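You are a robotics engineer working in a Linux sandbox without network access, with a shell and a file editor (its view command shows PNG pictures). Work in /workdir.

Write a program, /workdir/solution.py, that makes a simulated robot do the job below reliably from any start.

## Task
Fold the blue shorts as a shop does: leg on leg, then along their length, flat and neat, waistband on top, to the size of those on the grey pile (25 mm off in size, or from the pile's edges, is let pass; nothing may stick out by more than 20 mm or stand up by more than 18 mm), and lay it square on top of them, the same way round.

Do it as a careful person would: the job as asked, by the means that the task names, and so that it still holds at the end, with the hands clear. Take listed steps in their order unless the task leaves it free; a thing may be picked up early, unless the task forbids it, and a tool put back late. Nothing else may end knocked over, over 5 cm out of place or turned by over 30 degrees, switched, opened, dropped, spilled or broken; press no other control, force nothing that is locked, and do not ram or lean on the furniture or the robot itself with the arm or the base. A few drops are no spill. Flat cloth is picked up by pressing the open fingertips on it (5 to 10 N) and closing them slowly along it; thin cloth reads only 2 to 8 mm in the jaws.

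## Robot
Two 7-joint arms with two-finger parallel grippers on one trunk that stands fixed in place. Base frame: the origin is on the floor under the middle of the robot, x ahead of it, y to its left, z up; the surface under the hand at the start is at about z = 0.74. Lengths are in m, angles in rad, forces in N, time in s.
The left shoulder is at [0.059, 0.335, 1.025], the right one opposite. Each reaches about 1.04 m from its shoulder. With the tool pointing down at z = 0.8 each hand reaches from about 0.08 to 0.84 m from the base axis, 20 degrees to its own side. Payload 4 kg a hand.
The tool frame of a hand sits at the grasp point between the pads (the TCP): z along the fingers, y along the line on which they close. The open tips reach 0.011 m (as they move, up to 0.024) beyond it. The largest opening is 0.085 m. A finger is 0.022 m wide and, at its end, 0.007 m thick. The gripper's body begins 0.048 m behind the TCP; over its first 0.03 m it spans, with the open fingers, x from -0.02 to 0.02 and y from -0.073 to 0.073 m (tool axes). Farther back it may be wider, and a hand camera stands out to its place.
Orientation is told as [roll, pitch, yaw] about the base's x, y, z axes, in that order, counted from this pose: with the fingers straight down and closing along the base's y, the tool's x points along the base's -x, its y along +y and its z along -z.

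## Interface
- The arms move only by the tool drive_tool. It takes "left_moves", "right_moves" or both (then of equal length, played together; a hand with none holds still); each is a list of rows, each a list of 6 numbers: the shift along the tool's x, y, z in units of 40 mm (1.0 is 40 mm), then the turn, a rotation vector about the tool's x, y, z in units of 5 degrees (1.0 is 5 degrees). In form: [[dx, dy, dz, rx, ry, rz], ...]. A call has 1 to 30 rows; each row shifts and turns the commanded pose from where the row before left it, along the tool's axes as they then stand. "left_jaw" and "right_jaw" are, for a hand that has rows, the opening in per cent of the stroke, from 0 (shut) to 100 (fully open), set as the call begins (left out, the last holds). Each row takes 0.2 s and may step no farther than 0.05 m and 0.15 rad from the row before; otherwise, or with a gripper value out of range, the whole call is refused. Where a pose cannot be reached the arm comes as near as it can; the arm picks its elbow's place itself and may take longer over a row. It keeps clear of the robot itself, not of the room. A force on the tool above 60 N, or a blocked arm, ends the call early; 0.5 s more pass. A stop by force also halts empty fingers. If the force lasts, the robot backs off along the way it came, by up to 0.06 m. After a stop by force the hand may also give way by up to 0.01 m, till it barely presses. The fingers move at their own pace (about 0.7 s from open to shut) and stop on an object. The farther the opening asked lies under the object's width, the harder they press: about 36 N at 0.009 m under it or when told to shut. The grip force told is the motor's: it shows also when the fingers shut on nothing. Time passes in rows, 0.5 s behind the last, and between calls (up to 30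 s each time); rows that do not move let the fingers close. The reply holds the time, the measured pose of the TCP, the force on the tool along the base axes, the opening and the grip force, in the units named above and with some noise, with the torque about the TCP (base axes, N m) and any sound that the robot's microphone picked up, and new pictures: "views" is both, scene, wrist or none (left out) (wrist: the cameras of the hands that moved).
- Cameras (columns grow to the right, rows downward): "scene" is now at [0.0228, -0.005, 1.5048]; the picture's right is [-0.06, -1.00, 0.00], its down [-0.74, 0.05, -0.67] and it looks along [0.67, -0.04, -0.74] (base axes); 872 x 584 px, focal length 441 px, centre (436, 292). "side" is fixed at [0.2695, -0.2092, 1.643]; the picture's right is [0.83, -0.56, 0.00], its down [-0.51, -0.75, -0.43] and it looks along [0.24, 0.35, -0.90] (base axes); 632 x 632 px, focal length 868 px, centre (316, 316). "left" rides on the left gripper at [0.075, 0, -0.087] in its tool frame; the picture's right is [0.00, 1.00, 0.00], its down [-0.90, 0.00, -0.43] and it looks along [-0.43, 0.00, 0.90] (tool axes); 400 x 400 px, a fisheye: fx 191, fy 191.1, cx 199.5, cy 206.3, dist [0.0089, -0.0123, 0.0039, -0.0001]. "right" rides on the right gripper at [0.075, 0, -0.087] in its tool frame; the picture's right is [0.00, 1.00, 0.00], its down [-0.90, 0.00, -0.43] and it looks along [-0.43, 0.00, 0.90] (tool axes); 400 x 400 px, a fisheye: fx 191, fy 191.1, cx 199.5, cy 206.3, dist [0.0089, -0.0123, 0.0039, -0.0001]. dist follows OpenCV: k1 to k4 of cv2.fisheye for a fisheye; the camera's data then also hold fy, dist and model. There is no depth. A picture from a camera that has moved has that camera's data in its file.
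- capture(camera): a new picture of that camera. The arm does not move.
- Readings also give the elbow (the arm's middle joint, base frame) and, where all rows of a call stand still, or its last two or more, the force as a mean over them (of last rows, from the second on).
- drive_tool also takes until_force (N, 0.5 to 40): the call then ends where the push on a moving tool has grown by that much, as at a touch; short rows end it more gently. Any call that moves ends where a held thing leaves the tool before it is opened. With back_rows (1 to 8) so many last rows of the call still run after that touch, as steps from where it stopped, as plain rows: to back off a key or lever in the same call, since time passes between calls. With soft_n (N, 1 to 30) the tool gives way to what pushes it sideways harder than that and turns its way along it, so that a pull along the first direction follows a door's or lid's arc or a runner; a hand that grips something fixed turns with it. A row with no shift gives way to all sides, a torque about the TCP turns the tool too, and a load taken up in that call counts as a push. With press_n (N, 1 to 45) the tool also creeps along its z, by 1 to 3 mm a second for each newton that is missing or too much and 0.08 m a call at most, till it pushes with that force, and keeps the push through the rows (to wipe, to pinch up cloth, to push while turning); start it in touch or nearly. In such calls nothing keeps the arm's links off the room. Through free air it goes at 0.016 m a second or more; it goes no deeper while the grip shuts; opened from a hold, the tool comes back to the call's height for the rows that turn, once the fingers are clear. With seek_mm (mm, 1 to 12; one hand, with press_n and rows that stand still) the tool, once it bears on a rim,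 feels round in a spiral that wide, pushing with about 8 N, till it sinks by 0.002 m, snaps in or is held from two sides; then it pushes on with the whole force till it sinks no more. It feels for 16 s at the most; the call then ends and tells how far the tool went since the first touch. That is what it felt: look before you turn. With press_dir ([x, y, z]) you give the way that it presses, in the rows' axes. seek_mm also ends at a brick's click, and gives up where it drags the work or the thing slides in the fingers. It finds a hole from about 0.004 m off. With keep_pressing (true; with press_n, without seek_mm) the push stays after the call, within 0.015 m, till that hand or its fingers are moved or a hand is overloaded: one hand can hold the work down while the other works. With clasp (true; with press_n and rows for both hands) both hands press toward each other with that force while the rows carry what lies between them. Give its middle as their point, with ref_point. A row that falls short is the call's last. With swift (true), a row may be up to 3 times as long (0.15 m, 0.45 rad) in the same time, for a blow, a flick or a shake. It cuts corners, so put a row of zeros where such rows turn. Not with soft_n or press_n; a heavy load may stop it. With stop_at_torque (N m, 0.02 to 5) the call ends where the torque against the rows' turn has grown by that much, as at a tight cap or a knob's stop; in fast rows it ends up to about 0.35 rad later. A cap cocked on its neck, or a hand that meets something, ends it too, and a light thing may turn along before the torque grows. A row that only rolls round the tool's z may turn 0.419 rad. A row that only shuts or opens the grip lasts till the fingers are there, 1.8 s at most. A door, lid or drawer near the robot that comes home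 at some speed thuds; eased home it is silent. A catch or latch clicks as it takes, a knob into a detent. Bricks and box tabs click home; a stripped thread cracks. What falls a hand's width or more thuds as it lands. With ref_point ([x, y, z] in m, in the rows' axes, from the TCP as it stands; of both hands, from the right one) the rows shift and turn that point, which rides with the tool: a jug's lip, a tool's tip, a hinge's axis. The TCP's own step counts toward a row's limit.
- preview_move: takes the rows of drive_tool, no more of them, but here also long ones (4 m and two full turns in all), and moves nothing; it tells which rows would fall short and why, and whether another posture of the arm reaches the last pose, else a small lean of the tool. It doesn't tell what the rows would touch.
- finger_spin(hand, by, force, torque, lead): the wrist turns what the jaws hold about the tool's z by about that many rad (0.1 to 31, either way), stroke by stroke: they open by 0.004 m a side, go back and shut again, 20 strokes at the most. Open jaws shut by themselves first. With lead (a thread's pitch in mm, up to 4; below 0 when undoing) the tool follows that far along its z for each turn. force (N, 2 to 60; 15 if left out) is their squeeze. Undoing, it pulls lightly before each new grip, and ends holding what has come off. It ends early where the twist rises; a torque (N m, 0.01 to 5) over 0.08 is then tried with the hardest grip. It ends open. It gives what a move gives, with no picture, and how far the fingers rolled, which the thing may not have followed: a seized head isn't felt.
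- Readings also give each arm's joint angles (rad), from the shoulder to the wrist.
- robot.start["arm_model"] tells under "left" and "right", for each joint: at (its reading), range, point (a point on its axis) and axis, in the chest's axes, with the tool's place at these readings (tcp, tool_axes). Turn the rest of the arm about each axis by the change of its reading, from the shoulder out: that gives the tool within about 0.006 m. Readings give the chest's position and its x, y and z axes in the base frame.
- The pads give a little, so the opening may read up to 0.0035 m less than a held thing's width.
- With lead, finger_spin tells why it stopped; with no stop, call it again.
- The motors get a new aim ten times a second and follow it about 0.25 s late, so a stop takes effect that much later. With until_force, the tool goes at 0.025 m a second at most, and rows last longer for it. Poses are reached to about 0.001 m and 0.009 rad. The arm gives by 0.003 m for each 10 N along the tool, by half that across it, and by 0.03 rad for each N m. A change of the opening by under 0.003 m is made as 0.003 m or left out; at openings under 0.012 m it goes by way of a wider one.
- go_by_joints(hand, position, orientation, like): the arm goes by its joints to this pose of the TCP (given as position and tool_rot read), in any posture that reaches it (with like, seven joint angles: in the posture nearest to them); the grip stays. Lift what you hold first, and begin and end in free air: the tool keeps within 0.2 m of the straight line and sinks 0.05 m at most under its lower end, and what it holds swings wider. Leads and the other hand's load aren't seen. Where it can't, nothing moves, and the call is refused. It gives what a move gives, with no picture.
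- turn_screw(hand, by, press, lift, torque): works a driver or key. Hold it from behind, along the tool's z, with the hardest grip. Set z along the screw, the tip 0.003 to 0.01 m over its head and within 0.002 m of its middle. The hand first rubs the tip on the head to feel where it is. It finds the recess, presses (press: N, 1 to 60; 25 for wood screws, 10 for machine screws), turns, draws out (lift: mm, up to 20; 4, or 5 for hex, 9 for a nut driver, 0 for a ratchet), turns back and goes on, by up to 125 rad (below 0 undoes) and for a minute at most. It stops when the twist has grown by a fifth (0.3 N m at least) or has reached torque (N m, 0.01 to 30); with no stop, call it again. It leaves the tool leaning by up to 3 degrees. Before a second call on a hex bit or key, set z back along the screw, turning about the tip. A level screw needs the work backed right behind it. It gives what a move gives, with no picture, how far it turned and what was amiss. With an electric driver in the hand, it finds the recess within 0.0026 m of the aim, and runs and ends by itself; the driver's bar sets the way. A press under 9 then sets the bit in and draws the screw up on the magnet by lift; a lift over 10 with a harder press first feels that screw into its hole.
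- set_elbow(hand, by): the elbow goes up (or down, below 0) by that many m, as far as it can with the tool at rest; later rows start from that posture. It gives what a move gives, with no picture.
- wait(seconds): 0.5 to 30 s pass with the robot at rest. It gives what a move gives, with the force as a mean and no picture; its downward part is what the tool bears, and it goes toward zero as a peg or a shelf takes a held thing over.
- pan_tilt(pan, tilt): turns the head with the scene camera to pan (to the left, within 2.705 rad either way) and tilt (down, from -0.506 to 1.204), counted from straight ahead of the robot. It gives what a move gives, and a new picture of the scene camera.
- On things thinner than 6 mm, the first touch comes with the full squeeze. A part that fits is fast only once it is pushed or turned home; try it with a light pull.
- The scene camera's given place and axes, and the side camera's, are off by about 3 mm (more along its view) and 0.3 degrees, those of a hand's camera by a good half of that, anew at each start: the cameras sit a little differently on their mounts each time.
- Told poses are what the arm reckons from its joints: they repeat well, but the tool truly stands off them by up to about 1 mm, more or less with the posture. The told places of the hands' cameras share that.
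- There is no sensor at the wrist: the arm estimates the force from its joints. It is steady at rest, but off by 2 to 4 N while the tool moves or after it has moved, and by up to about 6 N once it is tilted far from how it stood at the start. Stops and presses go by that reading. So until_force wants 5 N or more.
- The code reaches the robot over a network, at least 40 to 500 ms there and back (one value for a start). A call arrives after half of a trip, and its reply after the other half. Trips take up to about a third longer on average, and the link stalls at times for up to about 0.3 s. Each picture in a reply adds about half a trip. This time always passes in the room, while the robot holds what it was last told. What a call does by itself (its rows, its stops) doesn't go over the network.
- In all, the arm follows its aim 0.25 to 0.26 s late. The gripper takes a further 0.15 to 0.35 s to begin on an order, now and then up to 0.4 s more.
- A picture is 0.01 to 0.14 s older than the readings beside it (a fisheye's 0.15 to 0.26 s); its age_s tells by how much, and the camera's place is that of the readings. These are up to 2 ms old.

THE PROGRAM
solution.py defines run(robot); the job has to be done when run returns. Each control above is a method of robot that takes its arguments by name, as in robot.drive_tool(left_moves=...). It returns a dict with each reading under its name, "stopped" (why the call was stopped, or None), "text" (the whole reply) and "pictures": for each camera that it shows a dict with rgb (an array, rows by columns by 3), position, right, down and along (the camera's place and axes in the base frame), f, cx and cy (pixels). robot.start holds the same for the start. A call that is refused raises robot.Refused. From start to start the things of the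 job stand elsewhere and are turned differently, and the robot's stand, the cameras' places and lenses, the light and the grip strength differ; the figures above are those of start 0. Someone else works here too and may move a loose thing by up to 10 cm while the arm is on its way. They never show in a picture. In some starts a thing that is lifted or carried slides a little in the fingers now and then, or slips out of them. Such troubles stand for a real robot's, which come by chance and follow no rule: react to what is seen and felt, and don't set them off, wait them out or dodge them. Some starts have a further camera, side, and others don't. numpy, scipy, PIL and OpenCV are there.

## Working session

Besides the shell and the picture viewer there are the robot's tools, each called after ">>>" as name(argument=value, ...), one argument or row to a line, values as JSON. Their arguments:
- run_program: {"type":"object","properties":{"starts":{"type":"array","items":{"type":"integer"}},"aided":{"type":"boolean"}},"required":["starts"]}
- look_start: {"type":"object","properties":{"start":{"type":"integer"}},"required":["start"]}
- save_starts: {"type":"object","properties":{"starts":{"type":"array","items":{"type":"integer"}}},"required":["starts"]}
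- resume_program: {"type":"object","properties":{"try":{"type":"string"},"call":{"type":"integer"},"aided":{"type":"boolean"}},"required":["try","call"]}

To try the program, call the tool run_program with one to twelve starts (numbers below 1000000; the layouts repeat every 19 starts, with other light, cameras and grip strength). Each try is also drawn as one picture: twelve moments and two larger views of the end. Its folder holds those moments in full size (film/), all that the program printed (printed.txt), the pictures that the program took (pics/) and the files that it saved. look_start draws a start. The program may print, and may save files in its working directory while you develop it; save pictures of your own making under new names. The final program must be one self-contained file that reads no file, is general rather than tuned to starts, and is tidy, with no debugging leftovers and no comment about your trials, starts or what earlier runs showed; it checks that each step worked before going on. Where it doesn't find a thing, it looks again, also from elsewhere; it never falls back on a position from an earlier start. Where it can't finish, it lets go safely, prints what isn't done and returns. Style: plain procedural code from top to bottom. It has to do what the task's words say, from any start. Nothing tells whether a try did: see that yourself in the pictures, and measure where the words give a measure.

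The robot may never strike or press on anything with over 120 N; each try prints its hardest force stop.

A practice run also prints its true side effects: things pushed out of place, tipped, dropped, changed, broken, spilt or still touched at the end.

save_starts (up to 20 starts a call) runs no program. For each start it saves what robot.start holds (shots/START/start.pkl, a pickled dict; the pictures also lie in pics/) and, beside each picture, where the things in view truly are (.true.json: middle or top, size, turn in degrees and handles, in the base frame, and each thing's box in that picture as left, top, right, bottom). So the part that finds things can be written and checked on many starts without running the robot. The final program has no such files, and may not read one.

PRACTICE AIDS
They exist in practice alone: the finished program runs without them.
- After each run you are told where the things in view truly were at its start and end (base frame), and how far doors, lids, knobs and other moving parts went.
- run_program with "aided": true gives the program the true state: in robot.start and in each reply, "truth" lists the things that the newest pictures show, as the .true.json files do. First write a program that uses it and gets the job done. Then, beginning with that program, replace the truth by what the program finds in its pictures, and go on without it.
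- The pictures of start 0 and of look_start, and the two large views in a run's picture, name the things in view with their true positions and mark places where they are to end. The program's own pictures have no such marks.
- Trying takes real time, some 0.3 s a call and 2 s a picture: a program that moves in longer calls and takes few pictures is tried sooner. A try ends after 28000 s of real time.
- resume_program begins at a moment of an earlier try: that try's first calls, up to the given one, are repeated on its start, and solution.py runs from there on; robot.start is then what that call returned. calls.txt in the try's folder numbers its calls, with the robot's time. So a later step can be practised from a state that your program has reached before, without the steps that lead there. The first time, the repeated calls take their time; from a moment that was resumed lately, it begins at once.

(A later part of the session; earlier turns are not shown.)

```bash
cd /workdir; cat dev/head.txt; cat dev/p3.py
```

```text
"""Fold the blue shorts and lay them on the grey pile.

The heap is hung up and laid down by its corners till the shorts lie flat with their waistband toward the robot.
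Two hands then lay leg on leg and the waistband over the legs, lift the packet by its fold, lay it on the pile and pat it flat.
Each step is checked in a picture; a step that failed is repeated, and a spoiled fold is shaken out and made afresh.
A pile that is in the way or out of reach is slid aside meanwhile, and slid back at the end.
"""

# ---------------------------------------------------------------- spreading the shorts out

def survey(robot):
    """Find the table and the pile."""
    for h in HANDS:
        AIM[h] = measured(h, -SIDE[h] * (STATE[h + '_joint angles'][6] + 0.6))
        set_posture(robot, h)
    aside, ahead = turn_head(robot, -0.6), turn_head(robot, 0.)
    ROOM.update(find_table(ahead, GRID[look(robot)].mean(0)))
    sightings = [find_pile(aside), find_pile(ahead)]
    for pan, tilt in ((-0.3, 0.7), (-1., 0.9), (0.5, 0.85)):
        if max(clear for _, clear in sightings) < 0.04:
            sightings.append(find_pile(turn_head(robot, pan, tilt)))
            turn_head(robot, 0.)
    ROOM['pile'], clear = max(sightings, key=lambda s: s[1])
    if clear < 0.025:
        raise Lost('the grey pile was not found')


def make_room(robot):
    """Share out the room between the pile and the table's left edge. A pile that is in the way is slid aside for the time being."""
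    def left_edge(pile):
        return turned(placed(FOLDED, pile), -ROOM['turn'])[:, 1].max()

    if left_edge(ROOM.get('home', ROOM['pile'])) < -0.12:
        put_pile_back(robot)
    elif left_edge(ROOM['pile']) > -0.12:
        pile = locate_pile(robot)
        u, v = turned(pile[:2], -ROOM['turn'])
        slide_pile(robot, np.array([*on_table(u + (v + 0.35) * np.tan((pile[2] - ROOM['turn']) / 2), -0.35), ROOM['turn']]))
    ROOM['edge'] = left_edge(ROOM['pile'])
    ROOM['waist'] = max(ROOM['near'] + 0.02, 0.385)
    wanted = max(ROOM['edge'] + 0.36, 0.09 + 0.8 * (ROOM['waist'] - 0.385))
    ROOM['middle'] = min(wanted, max(ROOM['left'] - 0.32, (ROOM['edge'] + ROOM['left']) / 2))
    ROOM['lane'] = max(ROOM['near'] + 0.18, 0.48)
    say('SETUP', V, ROOM)
    if np.linalg.norm(on_table(ROOM['waist'] + 0.45, ROOM['middle'] - 0.3) - SHOULDER['left'][:2]) > 1.08:
        raise Hopeless('both hands do not reach enough of the table')


def draw_out(robot, mask):
    """Hang the shorts by one point and draw them out: what trails last is a corner. End with a far-apart pair in the hands."""
    P = GRID[mask]
    U = turned(P, -ROOM['turn'])
    P = P[(U[:, 0] > ROOM['near'] + 0.01) & (U[:, 1] < ROOM['left'] - 0.02)]
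    if len(P) < 200:
        raise Lost('the shorts are off the table')
    distance = np.linalg.norm(P - SHOULDER['left'][:2], axis=1)
    if np.median(distance) > 0.92 and P[:, 1].mean() < -0.1:
        corner = extreme(P, ROOM['turn'] + 2.2)
        pinch_corners(robot, {'right': (corner, outward(P, corner), outward(P, corner))}, 0.045, 0.024)
        move(robot, {'right': [hand_pose('right', tip('right') + [0, 0, 0.3], AIM['right'][5])]})
        raise Lost('the shorts lie too far to the right')
    near = P[distance < max(0.92, distance.min() + 0.02)]
    corner = near[np.argmax(np.linalg.norm(near - P.mean(0) + 0.03 * heading(ROOM['turn'] + np.pi + 2.4 * COUNT['draws']), axis=1))]
    if COUNT['draws'] % 3 == 2:
        corner = extreme(near, ROOM['turn'])
    COUNT['draws'] += 1
    out = outward(P, corner)
    trail = ROOM['turn'] - np.pi / 2
    end = on_table(ROOM['lane'], min(max(ROOM['edge'] + 0.06, -0.3) + 0.7, ROOM['left'] - 0.06))
    for i in range(4):
        pinch_corners(robot, {'left': (corner, out, out + np.pi / 2)}, 0.045, 0.018 if i else 0.024)
        hang_and_lay(robot, {'left': end}, trail, 0.72, 0.7, {'left': angle(end - SHOULDER['left'][:2]) - 0.3}, 0.2)
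        P = points(shorts_mask(head_view(robot)))
        corner = extreme(P, trail)
        out = outward(P, corner)
        length = np.linalg.norm(corner - tip('left')[:2])
        say('tip', corner, length)
        if length > (0.55, 0.48, 0.45, 0)[i]:
            break
        move(robot, {'left': [hand_pose('left', [*(end + 0.17 * heading(trail)), TABLE_Z + 0.06], AIM['left'][5])]}, speed=0.4)
        let_go(robot, ['left'])
    pinch_corners(robot, {'right': (corner, out, out + np.pi / 2)}, 0.045, 0.018)


def far_tip_and_end(mask):
    """The shorts lie as a triangle: its far tip and the end farther from it are the two hems."""
    P = GRID[mask]
    far = extreme(P, ROOM['turn'])
    return [far, max((extreme(P, ROOM['turn'] + a) for a in (2., -2.)), key=lambda p: np.linalg.norm(far - p))]


def waist_corners(mask, pose):
    return {side: corner_near(mask, placed(SEAM[0] * [1, side], pose), pose[2] + side * 0.75 * np.pi) for side in (1, -1)}


def take_tips(robot, mask, tips):
    P = GRID[mask]
    tips = sorted(tips, key=lambda p: -turned(p, -ROOM['turn'])[1])
    pinch_corners(robot, {h: (p, outward(P, p), outward(P, p)) for h, p in zip(HANDS, tips)}, 0.045, 0.017)


def lay_wide(robot, shake=False):
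    """Stretch what the hands hold and lay it out toward the robot."""
    d = tip('left') - tip('right')
    span = min(np.linalg.norm(d), 0.53)
    turn = wrap(ROOM['turn'] + np.pi / 2 - angle(d))
    ends = {h: on_table(max(ROOM['near'] + 0.03, 0.37), ROOM['middle'] + SIDE[h] * span / 2) for h in HANDS}
    hang_and_lay(robot, ends, ROOM['turn'], 0.5, 0.55, {h: AIM[h][5] + turn for h in HANDS}, 0.025, widest=0.565, shake=shake)
    let_go(robot, HANDS)


def lay_flat(robot, mask, pose):
    """The waistband lies on the far side: take it by its ends and lay the shorts flat, with it toward the robot."""
    corners = waist_corners(mask, pose)
    out = {h: pose[2] - SIDE[h] * 0.75 * np.pi for h in HANDS}
    pinch_corners(robot, {h: (corners[-SIDE[h]], out[h], out[h]) for h in HANDS}, 0.04, 0.006)
    yaws = {h: AIM[h][5] + wrap(ROOM['turn'] + np.pi - pose[2]) - SIDE[h] * np.pi / 2 for h in HANDS}
    span = min(0.31, np.linalg.norm(tip('left') - tip('right')) - 0.02)
    ends = {h: on_table(ROOM['waist'] + 0.024, ROOM['middle'] + SIDE[h] * span / 2) for h in HANDS}
    hang_and_lay(robot, ends, ROOM['turn'], 0.52, 0.57, yaws, 0.02, widest=0.32, swing=True)
    let_go(robot, HANDS, brush={h: ROOM['turn'] + SIDE[h] * 2.1 for h in HANDS})
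    # Should the waistband hang stretched on the fingers, this slackens it, and it drops off.
    move(robot, {h: [shifted(AIM[h], 0.02, on_table(0., -SIDE[h] * 0.055))] for h in HANDS}, hold=1)


def leg_is_flat(mask, pose, side, slack):
    """Whether this leg lies at full width, with no corner tucked under.
    The left one is picked up by its corner, and must be the neater."""
    P = local(GRID[mask], pose) * [1, side]
    P = P[P[:, 1] > 0]
    if not len(P):
        return False
    outer, inner = extreme(P, 0.85), extreme(P, -0.7)
    say('leg', side, outer, inner, filled(P, outer), filled(P, inner))
    return (filled(P, outer) < 0.425 - 0.02 * side + 1.5 * slack and filled(P, inner) < 0.44 + 1.5 * slack
            and outer[1] > 0.265 - 0.005 * side - slack and outer[1] - inner[1] > 0.215 - 0.7 * slack
            and min(outer[0], inner[0]) > 0.43 + 0.005 * side - slack)


def lies_flat(mask, pose, slack):
    return area(mask) > 0.2 and all(leg_is_flat(mask, pose, side, slack) for side in (1, -1))


def spread(robot):
    """Work the shorts from a heap to lying flat. Each time they have to be laid again, a little more is let pass."""
    last, failures = None, 0
    while STATE['t'] < TIME_LIMIT and failures < 12:
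        mask = look(robot)
        pose, contrast = max((fit(mask, HIPS, ROOM['turn'] + a, 35, 0.02) for a in (0, np.pi)), key=lambda f: f[1].mean())
        facing = np.cos(pose[2] - ROOM['turn'])
        hips = failures < 2 and contrast.mean() > max(0.6, 1.2 - 4 * area(mask))
        slack = np.clip(0.006 * (COUNT['lays'] - 1), 0, 0.035)
        tucked = max(filled(GRID[mask], p) for p in waist_corners(mask, pose).values()) > 0.43 + 2 * slack
        say('STATE', int(last == 'drawn'), COUNT['lays'], area(mask), pose, contrast.mean(), max(filled(GRID[mask], p) for p in waist_corners(mask, pose).values()))
        if facing > 0.96 and contrast.mean() > 0.955 - slack and not tucked and lies_flat(mask, pose, slack):
            return
        try:
            if hips and facing < 0 and not tucked:
                last = 'waistband'
                lay_flat(robot, mask, pose)
                COUNT['lays'] += 1
            elif hips and last != 'shaken':
                last = 'shaken' if tucked and facing < 0 else 'hems'
                take_tips(robot, mask, [extreme(GRID[mask], pose[2] + a) for a in (0.85, -0.85)])
                lay_wide(robot, shake=last == 'shaken')
                COUNT['lays'] += last == 'shaken'
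            elif last in ('drawn', 'hems') and area(mask) > 0.118:
                last = 'triangle'
                take_tips(robot, mask, far_tip_and_end(mask))
                lay_wide(robot)
            else:
                last = 'drawn'
                draw_out(robot, mask)
                lay_wide(robot)
            failures = 0
        except (Lost, robot.Refused) as why:
            print(f'Spreading has to go on afresh: {why}.')
            last, failures = None, failures + 1
            put_down(robot)
    raise Hopeless('the shorts would not lie flat')


# ---------------------------------------------------------------- folding

def fold_legs(robot):
    """Lay the left leg on the right: the left hand carries the hem's corner, the right hand the waistband's.
    Only the very corners are pinched, and the seam between them is kept taut all the way, or it would flop over."""
    mask = look(robot)
    pose, _ = fit(mask, HIPS, ROOM['turn'], 20, 0.02)
    if not lies_flat(mask, pose, 0.04):
        raise Spoiled('the shorts do not lie flat')
    out, corner = {'left': 0.9, 'right': 0.75 * np.pi}, {'left': SEAM[-1], 'right': SEAM[0]}
    at = {(h, s): corner_near(mask, placed(corner[h] * [1, s], pose), pose[2] + s * out[h]) for h in HANDS for s in (1, -1)}
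    pinch_corners(robot, {h: (at[h, 1], pose[2] + out[h], pose[2] + out[h]) for h in HANDS}, 0.026, 0.005)
    start, yaw = {h: tip(h) for h in HANDS}, {h: AIM[h][5] for h in HANDS}
    waist = local(at['right', -1], pose) + [0.005, 0.008]
    seam = np.linalg.norm(start['left'] - start['right']) - 0.002
    lean = AIM['right'][3:5].copy()

    def bow(h, s):
        radius = (ends[h] - start[h][:2]) / 2
        z = start[h][2] + (floor(ends[h]) + low[h] - start[h][2]) * s ** 0.3 + 0.75 * np.linalg.norm(radius) * np.sin(np.pi * s)
        return np.array([*(start[h][:2] + radius * (1 - np.cos(np.pi * s))), z])

    def arc(h, s):
        p, spin = bow('right', s), yaw[h] - 2 * (yaw[h] - pose[2]) * s
        if h == 'left':
            return p + unit(bow(h, s) - p) * (seam + 0.006 * np.sin(np.pi * s)), spin
        return p, spin, lean * (1 - s) + 0.6 * s * heading(pose[2] + np.pi / 2)

    # Near the end of its reach the left hand lies nearly level, and has to stay higher.
    for hem in np.arange(min(local(at['left', -1], pose)[1], -0.3), -0.2, 0.005):
        ends = {'right': placed(waist, pose), 'left': placed([waist[0] + np.sqrt(seam ** 2 - (hem - waist[1]) ** 2), hem], pose)}
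        low = {'right': 0.018, 'left': np.interp(np.linalg.norm(ends['left'] - SHOULDER['left'][:2]), [0.975, 1.01], [0.018, 0.048])}
        if all(hand_pose('left', *arc('left', s)) is not None for s in (0.85, 0.93, 1)):
            break
    say('hem', hem, low['left'], hand_pose('left', *arc('left', 1)))
    move(robot, path(HANDS, arc, np.linspace(0.06, 1, 14)), speed=[0.15] + [0.24] * 11 + [0.15, 0.1])
    let_go(robot, HANDS, 0.022)


def fold_length(robot):
    """Lay the waistband over the legs, square to the first fold, as far as makes the pile's length."""
    mask = look(robot)
    pose, contrast = fit(mask, HALF, ROOM['turn'], 20, 0.02)
    P = local(GRID[mask], pose)
    say('HALF', pose, contrast.mean(), area(mask), bounds(P))
    if contrast.mean() < 0.7 or not 0.095 < area(mask) < 0.13 or P[:, 0].min() > 0.015:
        raise Spoiled('the legs do not lie on each other')
    xs = np.arange(0.03, 0.24, 0.02)
    slope, offset = np.polyfit(xs, [P[abs(P[:, 0] - x) < 0.01][:, 1].max() for x in xs], 1)
    width = (offset + slope * P[:, 0] - P[:, 1]).max()
    say('width', width, slope)
    if STATE['t'] < LAST_RESTART and not (0.1075 < area(mask) < 0.1225 and width > 0.28):
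        raise Spoiled('the upper leg does not cover the lower one evenly')
    # Aiming the waistband a little to the left makes up for the width that the first fold has taken.
    pose[2] += slope + 0.016 + np.clip(2.5 * (0.307 - width), -0.016, 0.025)
    P = local(GRID[mask], pose)
    right, left = bounds(P[P[:, 0] < 0.04])[:, 1]
    lanes = {'left': left - 0.018, 'right': min(left - 0.144, right + 0.037)}
    tilt = {h: SIDE[h] * 0.55 for h in HANDS}
    at = grip_edge(robot, pose, 0., lanes, tilt, 0.005, 0.065)
    start = {h: local(tip(h)[:2], pose)[0] for h in HANDS}
    spine = np.mean(list(at.values())) + 0.266

    def carried(h, x, z, y=0.):
        return edge_pose(h, [*placed([x, lanes[h] + y], pose), TABLE_Z + z], pose[2], -0.3, tilt[h])

    # Where the far end is near the limit of the reach, a higher lift first draws the legs nearer.
    far = max(np.linalg.norm(placed([2 * spine - start[h], lanes[h]], pose) - SHOULDER[h][:2]) for h in HANDS)
    drawn = np.clip(far - 0.93, 0, 0.12)
    say('drawn', drawn, pose[2], far)
    ways = {}
    for h in HANDS:
        radius = spine - start[h]
        angles = np.linspace(np.arccos(min(1 - (drawn + 0.09) / radius, 0.6)), np.pi, 10)
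        ways[h] = [carried(h, start[h] + 0.03, 0.06 + 0.52 * np.sqrt(drawn), -min(drawn, 0.06))]
        ways[h] += [carried(h, spine - drawn - radius * np.cos(a), 0.022 + 0.62 * radius * np.sin(a)) for a in angles]
    move(robot, ways, speed=[0.15] + [0.2] * 9 + [0.1])
    let_go(robot, HANDS, 0.035, brush={h: pose[2] for h in HANDS})


# ---------------------------------------------------------------- onto the pile

def laying(h, pile, lane, first, last, s):
    """A hand on its way down, from x = first to x = last in the pile's frame, with the shorts hanging by their fold."""
    z = PILE_Z + 0.012 + (HANG - 0.012) * (1 - s) ** 1.35
    q = edge_pose(h, [*placed([first + (last - first) * s, lane], pile), z], pile[2], 0.9 * s, FOLD_TILT[h])
    # A hand that cannot lean so far stays higher, or its upper finger would drag the shorts along as it leaves.
    return None if q is None else shifted(q, 0.027 * max(0., np.sin(0.85 * s) - abs(frame(q)[2, 1])))


def can_lay(pile, first, lanes):
    return all(laying(h, pile, lanes[h], first, -0.1, s) is not None for h in HANDS for s in (0, 0.5, 1))


def bring_pile_near(robot):
    """Where the left hand cannot get beyond the pile, slide the pile nearer for the time being."""
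    lanes = {'left': 0.112, 'right': -0.09}
    for _ in range(3):
        pile = locate_pile(robot)
        if can_lay(pile, 0.18, lanes):
            return
        goals = [np.array([*placed(0.3 * (heading(a) - [1, 0]), pile), pile[2] + a]) for a in np.arange(0, 0.9, 0.03)]
        goal = next((g for short, g in zip(goals, goals[3:]) if can_lay(short, 0.19, lanes)), None)
        if goal is None:
            break
        push_pile(robot, goal)
    raise Lost('the pile is out of reach')


def lay_on_pile(robot):
    """Lift the folded shorts by their fold, and lay them on the pile as they hang from it."""
    mask = look(robot)
    if not 0.05 < area(mask) < 0.1:
        raise Spoiled('the shorts are not folded')
    picture = hand_views(robot, {'left': GRID[mask].mean(0)})['left']
    mask = shorts_mask(picture, TABLE_Z + 0.012)
    pose, contrast = fit(mask, FOLDED, ROOM['turn'], 25)
    low, high = bounds(local(points(mask), pose))
    pose[:2] = placed((low + high) / 2, pose)
    P, spine = local(GRID[mask], pose), (low[0] - high[0]) / 2
    say('FOLDED', pose, contrast.mean(), area(mask), high - low)
    least, most, darkest = (0.72, 0.022, 0.063) if STATE['t'] < LAST_RESTART else (0.65, 0.03, 0.12)
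    if contrast.mean() < least or abs(high - low - SIZE).max() > most or creases(picture, pose, TABLE_Z + 0.012) > darkest:
        raise Spoiled('the shorts are not folded neatly')
    bring_pile_near(robot)
    pile = ROOM['pile']
    right, left = bounds(P[P[:, 0] < spine + 0.035])[:, 1]
    lanes = {'left': left - 0.04, 'right': right + 0.038}
    first = next((x for x in (0.19, 0.18, 0.17) if can_lay(pile, x, lanes)), 0.16)
    say('GOAL', pile, first)
    at = grip_edge(robot, pose, spine, lanes, FOLD_TILT, 0.012, 0.06)
    start = {h: tip(h)[:2] for h in HANDS}
    last = {h: spine + local(start[h], pose)[0] - at[h] - 0.005 for h in HANDS}

    def rising(h, s):
        p = [*(start[h] + 0.1 * s ** 1.5 * heading(pose[2])), TABLE_Z + (PILE_Z + HANG - TABLE_Z) * s]
        return edge_pose(h, p, pose[2], 0.45 * (1 - s), FOLD_TILT[h])

    def carrying(h, s):
        a, b = start[h] + 0.1 * heading(pose[2]), placed([first, lanes[h]], pile)
        return edge_pose(h, [*(a + (b - a) * s), PILE_Z + HANG], pose[2] + wrap(pile[2] - pose[2]) * s, 0., FOLD_TILT[h])

    steps = np.linspace(0.1, 1, 10)
    move(robot, {h: [rising(h, s) for s in steps] for h in HANDS}, speed=[0.1] + [0.2] * 9)
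    move(robot, {h: [carrying(h, s) for s in steps] for h in HANDS}, speed=[0.15] + [0.24] * 8 + [0.12], hold=2)
    move(robot, {h: [laying(h, pile, lanes[h], first, last[h], s) for s in steps] for h in HANDS}, speed=[0.18] * 9 + [0.1])
    let_go(robot, HANDS, 0.03, brush={h: pile[2] + np.pi for h in HANDS})


def inspect(robot):
    """Check the size, the place and the outline of the shorts on the pile. Gives their mask and their pose."""
    mask, pose, contrast = top_view(robot)
    if area(mask) < 0.055:
        raise Spoiled('the shorts do not cover the pile')
    low, high = bounds(local(GRID[mask], ROOM['pile']))
    off = np.array([low + SIZE / 2, high - SIZE / 2])
    say('RESULT', local(pose[:2], ROOM['pile']), pose[2] - ROOM['pile'][2], contrast, area(mask), off)
    if contrast < 0.8 or abs(pose[2] - ROOM['pile'][2]) > 0.11 or abs(off).max() > 0.021 or abs(high - low - SIZE).max() > 0.023:
        raise Spoiled('the shorts do not lie square on the pile')
    return mask, pose


def pat_down(robot):
    """Pat the folds, the waistband and the corners that were pinched flat."""
    mask, pose = inspect(robot)
    P = local(GRID[mask], pose)
    (spine, _), (band, seat) = bounds(P)
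    end = bounds(P[P[:, 0] > min(band, 0.135) - 0.04])[0, 1]

    def behind_band(y, gap):
        return P[abs(P[:, 1] - y) < 0.015][:, 0].max(initial=0.1) - gap, y

    pat(robot, extreme(P, -0.9) + [(-0.012, 0.012), (-0.012, 0.04), (-0.04, 0.02)], pose)
    pat(robot, [(spine + 0.018, y) for y in np.linspace(-0.09, seat - 0.025, 6)], pose)
    pat(robot, [(x, seat - 0.02) for x in np.linspace(spine + 0.06, band - 0.065, 4)], pose)
    pat(robot, [behind_band(y, 0.025) for y in np.linspace(seat - 0.02, end + 0.065, 5)], pose)
    corner = np.array([behind_band(end + 0.03, 0.)[0], end])
    pat(robot, corner + [(-0.012, 0.038), (-0.04, 0.038), (-0.04, 0.01), (-0.012, 0.01)], pose)


# ---------------------------------------------------------------- the whole job

def attempt(step, robot):
    """Run a step; gives what went wrong in it, or None. A picture that lacks the part sought ends in a ValueError or an IndexError."""
    try:
        step(robot)
    except (Lost, robot.Refused, ValueError, IndexError) as why:
        say('LOST', step.__name__, repr(why))
        print(f"The step '{step.__name__}' did not work: {why}.")
        return why
    return None


def run(robot):
    for store in (STATE, AIM, HELD, ROOM):
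        store.clear()
    COUNT.update(draws=0, lays=0)
    note(robot.start)
    folding = [fold_legs, fold_length, lay_on_pile, pat_down, inspect]
    steps = [survey, make_room, spread, *folding, put_pile_back, park]
    done = failures = restarts = 0
    while done < len(steps):
        why = attempt(steps[done], robot)
        if why is None:
            done, failures = done + 1, 0
            continue
        attempt(put_down, robot)
        failures += 1
        if failures < 4 and not isinstance(why, (Spoiled, Hopeless)):
            continue
        if isinstance(why, Hopeless) or steps[done] not in folding or restarts > 7 or STATE['t'] > LAST_RESTART:
            attempt(put_pile_back, robot)
            attempt(park, robot)
            print(f"Not done, from the step '{steps[done].__name__}' on: {why}.")
            say('END')
            return
        done, failures, restarts = steps.index(make_room), 0, restarts + 1
    print('The shorts lie folded on the pile.')
```

```bash
cd /workdir; cat dev/p1.py
```

```text
import cv2
import numpy as np
from scipy.ndimage import map_coordinates
from scipy.optimize import minimize
from scipy.spatial.transform import Rotation as Rot

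HANDS = ('left', 'right')
SIDE = {'left': 1., 'right': -1.}
SHOULDER = {'left': np.array([0.059, 0.335, 1.025]), 'right': np.array([0.059, -0.335, 1.025])}
HEAD = np.array([0.02, 0., 1.5])
DOWN = np.diag([1., -1., -1.])
TABLE_Z = 0.74
PILE_Z = TABLE_Z + 0.032
HANG = 0.27     # the height over the pile at which the folded shorts are carried
FOLD_TILT = {'left': 0.6, 'right': -0.15}
LAST_RESTART = 1000     # after this time the work is not begun afresh
TIME_LIMIT = 1400

# Outlines run clockwise. The shorts' frame: origin in the middle of the waistband, legs along +x.
MIRROR = np.array([1, -1])
SEAM = np.array([(0, .178), (.04, .18), (.10, .212), (.18, .245), (.27, .272), (.455, .305)])
INSEAM = np.array([(.455, .045), (.31, .027), (.282, .016), (.27, 0)])
HIPS = np.vstack([SEAM[4::-1] * MIRROR, SEAM[:5]])
HALF = np.vstack([[(0, 0)], INSEAM[::-1] * MIRROR, SEAM[::-1] * MIRROR, [(0, 0)]])
# Folded shorts about their middle: waistband at +x, the fold across the legs at -x, the seat at +y.
FOLDED = np.array([(.136, .155), (.131, -.045), (.086, -.047), (.064, -.06), (.062, -.136), (.046, -.153),
                   (-.10, -.139), (-.136, -.123), (-.135, .156), (.136, .155)])
SIZE = np.array([0.278, 0.315])

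# Pictures are mapped onto this grid, a view from straight above.
CELL = 0.002
GX, GY = np.meshgrid(np.arange(1.3, 0.0, -CELL), np.arange(1.0, -1.1, -CELL), indexing='ij')
GRID = np.stack([GX, GY], -1)

STATE = {}      # the newest readings
AIM = {}        # each hand's commanded pose: x, y, z, lean toward x, lean toward y, yaw
HELD = set()    # the hands that hold cloth
ROOM = {}       # the table's and the pile's places
COUNT = {}      # how often the shorts were drawn out and laid


class Lost(Exception):
    """A step did not work."""


class Spoiled(Lost):
    """The shorts do not lie as the step needs them."""


class Hopeless(Lost):
    """Trying again would not help."""


# ---------------------------------------------------------------- plane geometry

def unit(v):
    v = np.asarray(v, float)
    return v / (np.linalg.norm(v, axis=-1, keepdims=True) + 1e-12)


def heading(a):
    return np.stack([np.cos(a), np.sin(a)], -1)


def angle(v):
    return np.arctan2(v[..., 1], v[..., 0])


def wrap(a):
    return (a + np.pi) % (2 * np.pi) - np.pi


def turned(P, a):
    return np.asarray(P) @ np.array([heading(a), heading(a + np.pi / 2)])


def placed(P, pose):
    return turned(P, pose[2]) + pose[:2]


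def local(P, pose):
    return turned(np.asarray(P) - pose[:2], -pose[2])


def on_arc(a, b, s):
    """The pose a share s of the way from a to b, turning evenly."""
    turn = wrap(b[2] - a[2])
    chord = turned(b[:2] - a[:2], (s - 1) * turn / 2) * s * np.sinc(s * turn / (2 * np.pi)) / np.sinc(turn / (2 * np.pi))
    return a + [*chord, s * turn]


def on_table(u, v):
    """The point u away from the robot and v to its left, along the table's edges."""
    return turned([u, v], ROOM['turn'])


def extreme(P, direction):
    s = P @ heading(direction)
    return P[s > s.max() - 0.004].mean(0)


def outward(P, p):
    """The direction in which the tip p of the point set P points."""
    return angle(p - P[np.linalg.norm(P - p, axis=1) < 0.05].mean(0))


def filled(P, p):
    """How much of a small circle round p the point set P fills: a quarter at a square corner."""
    return (np.linalg.norm(P - p, axis=1) < 0.045).sum() * CELL ** 2 / (np.pi * 0.045 ** 2)


def bounds(P):
    return np.percentile(P, [0.1, 99.9], axis=0)


def inside(outline, p):
    """How far p lies inside the outline; below zero outside."""
    return cv2.pointPolygonTest(outline.astype(np.float32), (float(p[0]), float(p[1])), True)


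def floor(p):
    """The height of what bears the cloth at p."""
    return PILE_Z if inside(FOLDED, local(p[:2], ROOM['pile'])) > -0.025 else TABLE_Z


# ---------------------------------------------------------------- seeing

def project(c, P):
    d = np.asarray(P, float) - c['position']
    x, y, z = d @ c['right'], d @ c['down'], d @ c['along']
    if c.get('model') == 'fisheye':
        r = np.hypot(x, y) + 1e-12
        t, k = np.arctan2(r, z), c['dist']
        s = t * (1 + k[0] * t ** 2 + k[1] * t ** 4 + k[2] * t ** 6 + k[3] * t ** 8) / r
        return np.stack([c['cx'] + c['f'] * x * s, c['cy'] + c['fy'] * y * s], -1)
    z = np.maximum(z, 1e-6)
    return np.stack([c['cx'] + c['f'] * x / z, c['cy'] + c['f'] * y / z], -1)


def from_above(c, z, image=None, border=0):
    px = project(c, np.dstack([GRID, np.full_like(GX, z)])).astype(np.float32)
    return cv2.remap(c['rgb'] if image is None else image, px[..., 0], px[..., 1], cv2.INTER_LINEAR, borderValue=border)


def sample(image, P):
    return map_coordinates(image, [(GX[0, 0] - P[..., 0]) / CELL, (GY[0, 0] - P[..., 1]) / CELL], order=1, mode='nearest')


def area(mask):
    return mask.sum() * CELL ** 2


def blue(c, z):
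    """Where the view from above is blue, once the brightest parts of the picture are taken for white."""
    pixels = c['rgb'].reshape(-1, 3)
    white = np.median(pixels[pixels[:, 1] >= np.percentile(pixels[:, 1], 85)], axis=0) + 1
    r, g, b = cv2.split(cv2.GaussianBlur(from_above(c, z), (0, 0), 0.8) * (white.mean() / white))
    return ((b - r) / (b + r + 12) > 0.165) & ((b - g) / (b + g + 12) > 0.06)


def shorts_mask(c, z=TABLE_Z + 0.006):
    """Where the shorts lie: the largest blue patch, and those that a finger in the view may have cut off from it."""
    m = cv2.morphologyEx(blue(c, z).astype(np.uint8), cv2.MORPH_OPEN, np.ones((3, 3), np.uint8))
    n, labels = cv2.connectedComponents(cv2.dilate(m, np.ones((31, 31), np.uint8)))
    return (m > 0) & (labels == np.argmax(np.bincount(labels[m > 0], minlength=n)))


def points(mask):
    if not mask.any():
        raise Lost('the shorts are not in view')
    return GRID[mask]


def creases(c, pose, z):
    """How dark the creases on top of the folded shorts are; a corner that has flopped over shows as one."""
    grey = np.log(from_above(c, z).astype(np.float32).mean(2) + 8)
    dark = cv2.GaussianBlur(grey, (0, 0), 4) - cv2.GaussianBlur(grey, (0, 0), 1)
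    return np.percentile(dark[(abs(local(GRID, pose) - [-0.02, 0.0625]) < [0.08, 0.0625]).all(2)], 98)


def edge_points(outline):
    """Points along an outline, and their outward normals."""
    P, N = [], []
    for a, b in zip(outline[:-1], outline[1:]):
        n = max(1, round(np.linalg.norm(b - a) / 0.01))
        P += [a + (b - a) * (i + 0.5) / n for i in range(n)]
        N += [turned(unit(b - a), np.pi / 2)] * n
    return np.array(P), np.array(N)


def fit(image, outline, around, span, reach=0.015):
    """The pose at which the image is brightest inside the outline and darkest outside, and that contrast."""
    P, N = edge_points(outline)
    mid = P.mean(0)
    image = image.astype(np.float32)
    coarse = cv2.GaussianBlur(image, (0, 0), 3)[::4, ::4]
    best = (-np.inf,)
    for a in around + np.radians(np.arange(-span, span + 1, 5)):
        kernel = np.zeros((121, 121), np.float32)
        for sign in (1, -1):
            i, j = np.round(60 - turned(P - mid - sign * reach * N, a) / (4 * CELL)).astype(int).T
            np.add.at(kernel, (i, j), sign / len(P))
        match = cv2.filter2D(coarse, -1, kernel, borderType=cv2.BORDER_REPLICATE)
        i, j = np.unravel_index(match.argmax(), match.shape)
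        best = max(best, (match[i, j], *GRID[4 * i, 4 * j], a))
    soft = cv2.GaussianBlur(image, (0, 0), 2)

    def contrast(x, d):
        return sample(soft, placed(P - mid - d * N, x)) - sample(soft, placed(P - mid + d * N, x))

    simplex = best[1:] + np.vstack([np.zeros(3), np.diag([.008, .008, .04])])
    x = minimize(lambda x: -np.mean([contrast(x, k * reach) for k in (.25, .6, 1)]), simplex[0], method='Nelder-Mead',
                 options={'initial_simplex': simplex, 'xatol': 3e-4}).x
    return np.array([*placed(-mid, x), x[2]]), contrast(x, max(reach, 0.008))


def find_table(c, heap):
    """The table's turn, and where its near and its left edge lie."""
    grey = np.log(cv2.GaussianBlur(c['rgb'].astype(np.float32).mean(2), (0, 0), 1.2) + 8)
    edges = np.hypot(cv2.Sobel(grey, cv2.CV_32F, 1, 0), cv2.Sobel(grey, cv2.CV_32F, 0, 1)) / 8
    edges, grey = from_above(c, TABLE_Z, edges, 1.), from_above(c, TABLE_Z, grey)
    ring = abs(np.linalg.norm(GRID - heap, axis=2) - 0.2) < 0.04
    plain = (edges < 0.018) & (grey > np.percentile(grey[ring], 70) - 0.55)
    plain = cv2.morphologyEx(plain.astype(np.uint8), cv2.MORPH_OPEN, np.ones((7, 7), np.uint8))
    n, labels = cv2.connectedComponents(plain, connectivity=4)
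    top = labels == 1 + np.argmax(np.bincount(labels[ring], minlength=n)[1:])
    soft = cv2.GaussianBlur(top.astype(np.float32), (0, 0), 3)
    rim = top & ~cv2.erode(top.astype(np.uint8), np.ones((3, 3), np.uint8)).astype(bool)
    P, N = GRID[rim], -unit(np.dstack([cv2.Sobel(soft, cv2.CV_32F, 0, 1), cv2.Sobel(soft, cv2.CV_32F, 1, 0)])[rim])

    def line(inward, least):
        n = heading(inward)
        votes, at = np.histogram((P - heap)[N @ n > 0.9] @ n, np.arange(-1.2, -least, 0.004))
        votes = np.convolve(votes, [1, 2, 1], 'same')
        return votes.max(), at[votes.argmax()] + 0.002 + heap @ n

    turn = max(np.radians(np.arange(-70, 70, 0.5)), key=lambda a: line(a, 0.1)[0])
    return {'turn': turn, 'near': line(turn, 0.1)[1], 'left': -line(turn - np.pi / 2, 0.25)[1]}


def find_pile(c):
    """The pose of the grey pile in this picture, and how clearly it shows."""
    rgb = from_above(c, PILE_Z - 0.01)
    grey = np.log(rgb.astype(np.float32).mean(2) + 8)
    U = turned(GRID, -ROOM['turn'])
    seen = (abs(U[..., 0] - ROOM['near'] - 0.37) < 0.36) & (abs(U[..., 1] - ROOM['left'] + 0.75) < 0.73)
    seen &= (rgb.max(2) > 0) & ~blue(c, PILE_Z - 0.01)
    if not seen.any():
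        return None, 0.
    dark = np.median(grey[seen]) - grey
    pose, contrast = fit(np.where(seen & (dark < 1.3), np.clip(dark, -0.3, 0.8), 0), FOLDED, ROOM['turn'], 50, 0.006)
    say('pile', pose, np.percentile(contrast, 30), STATE.get('P'))
    return pose, np.percentile(contrast, 30)
```

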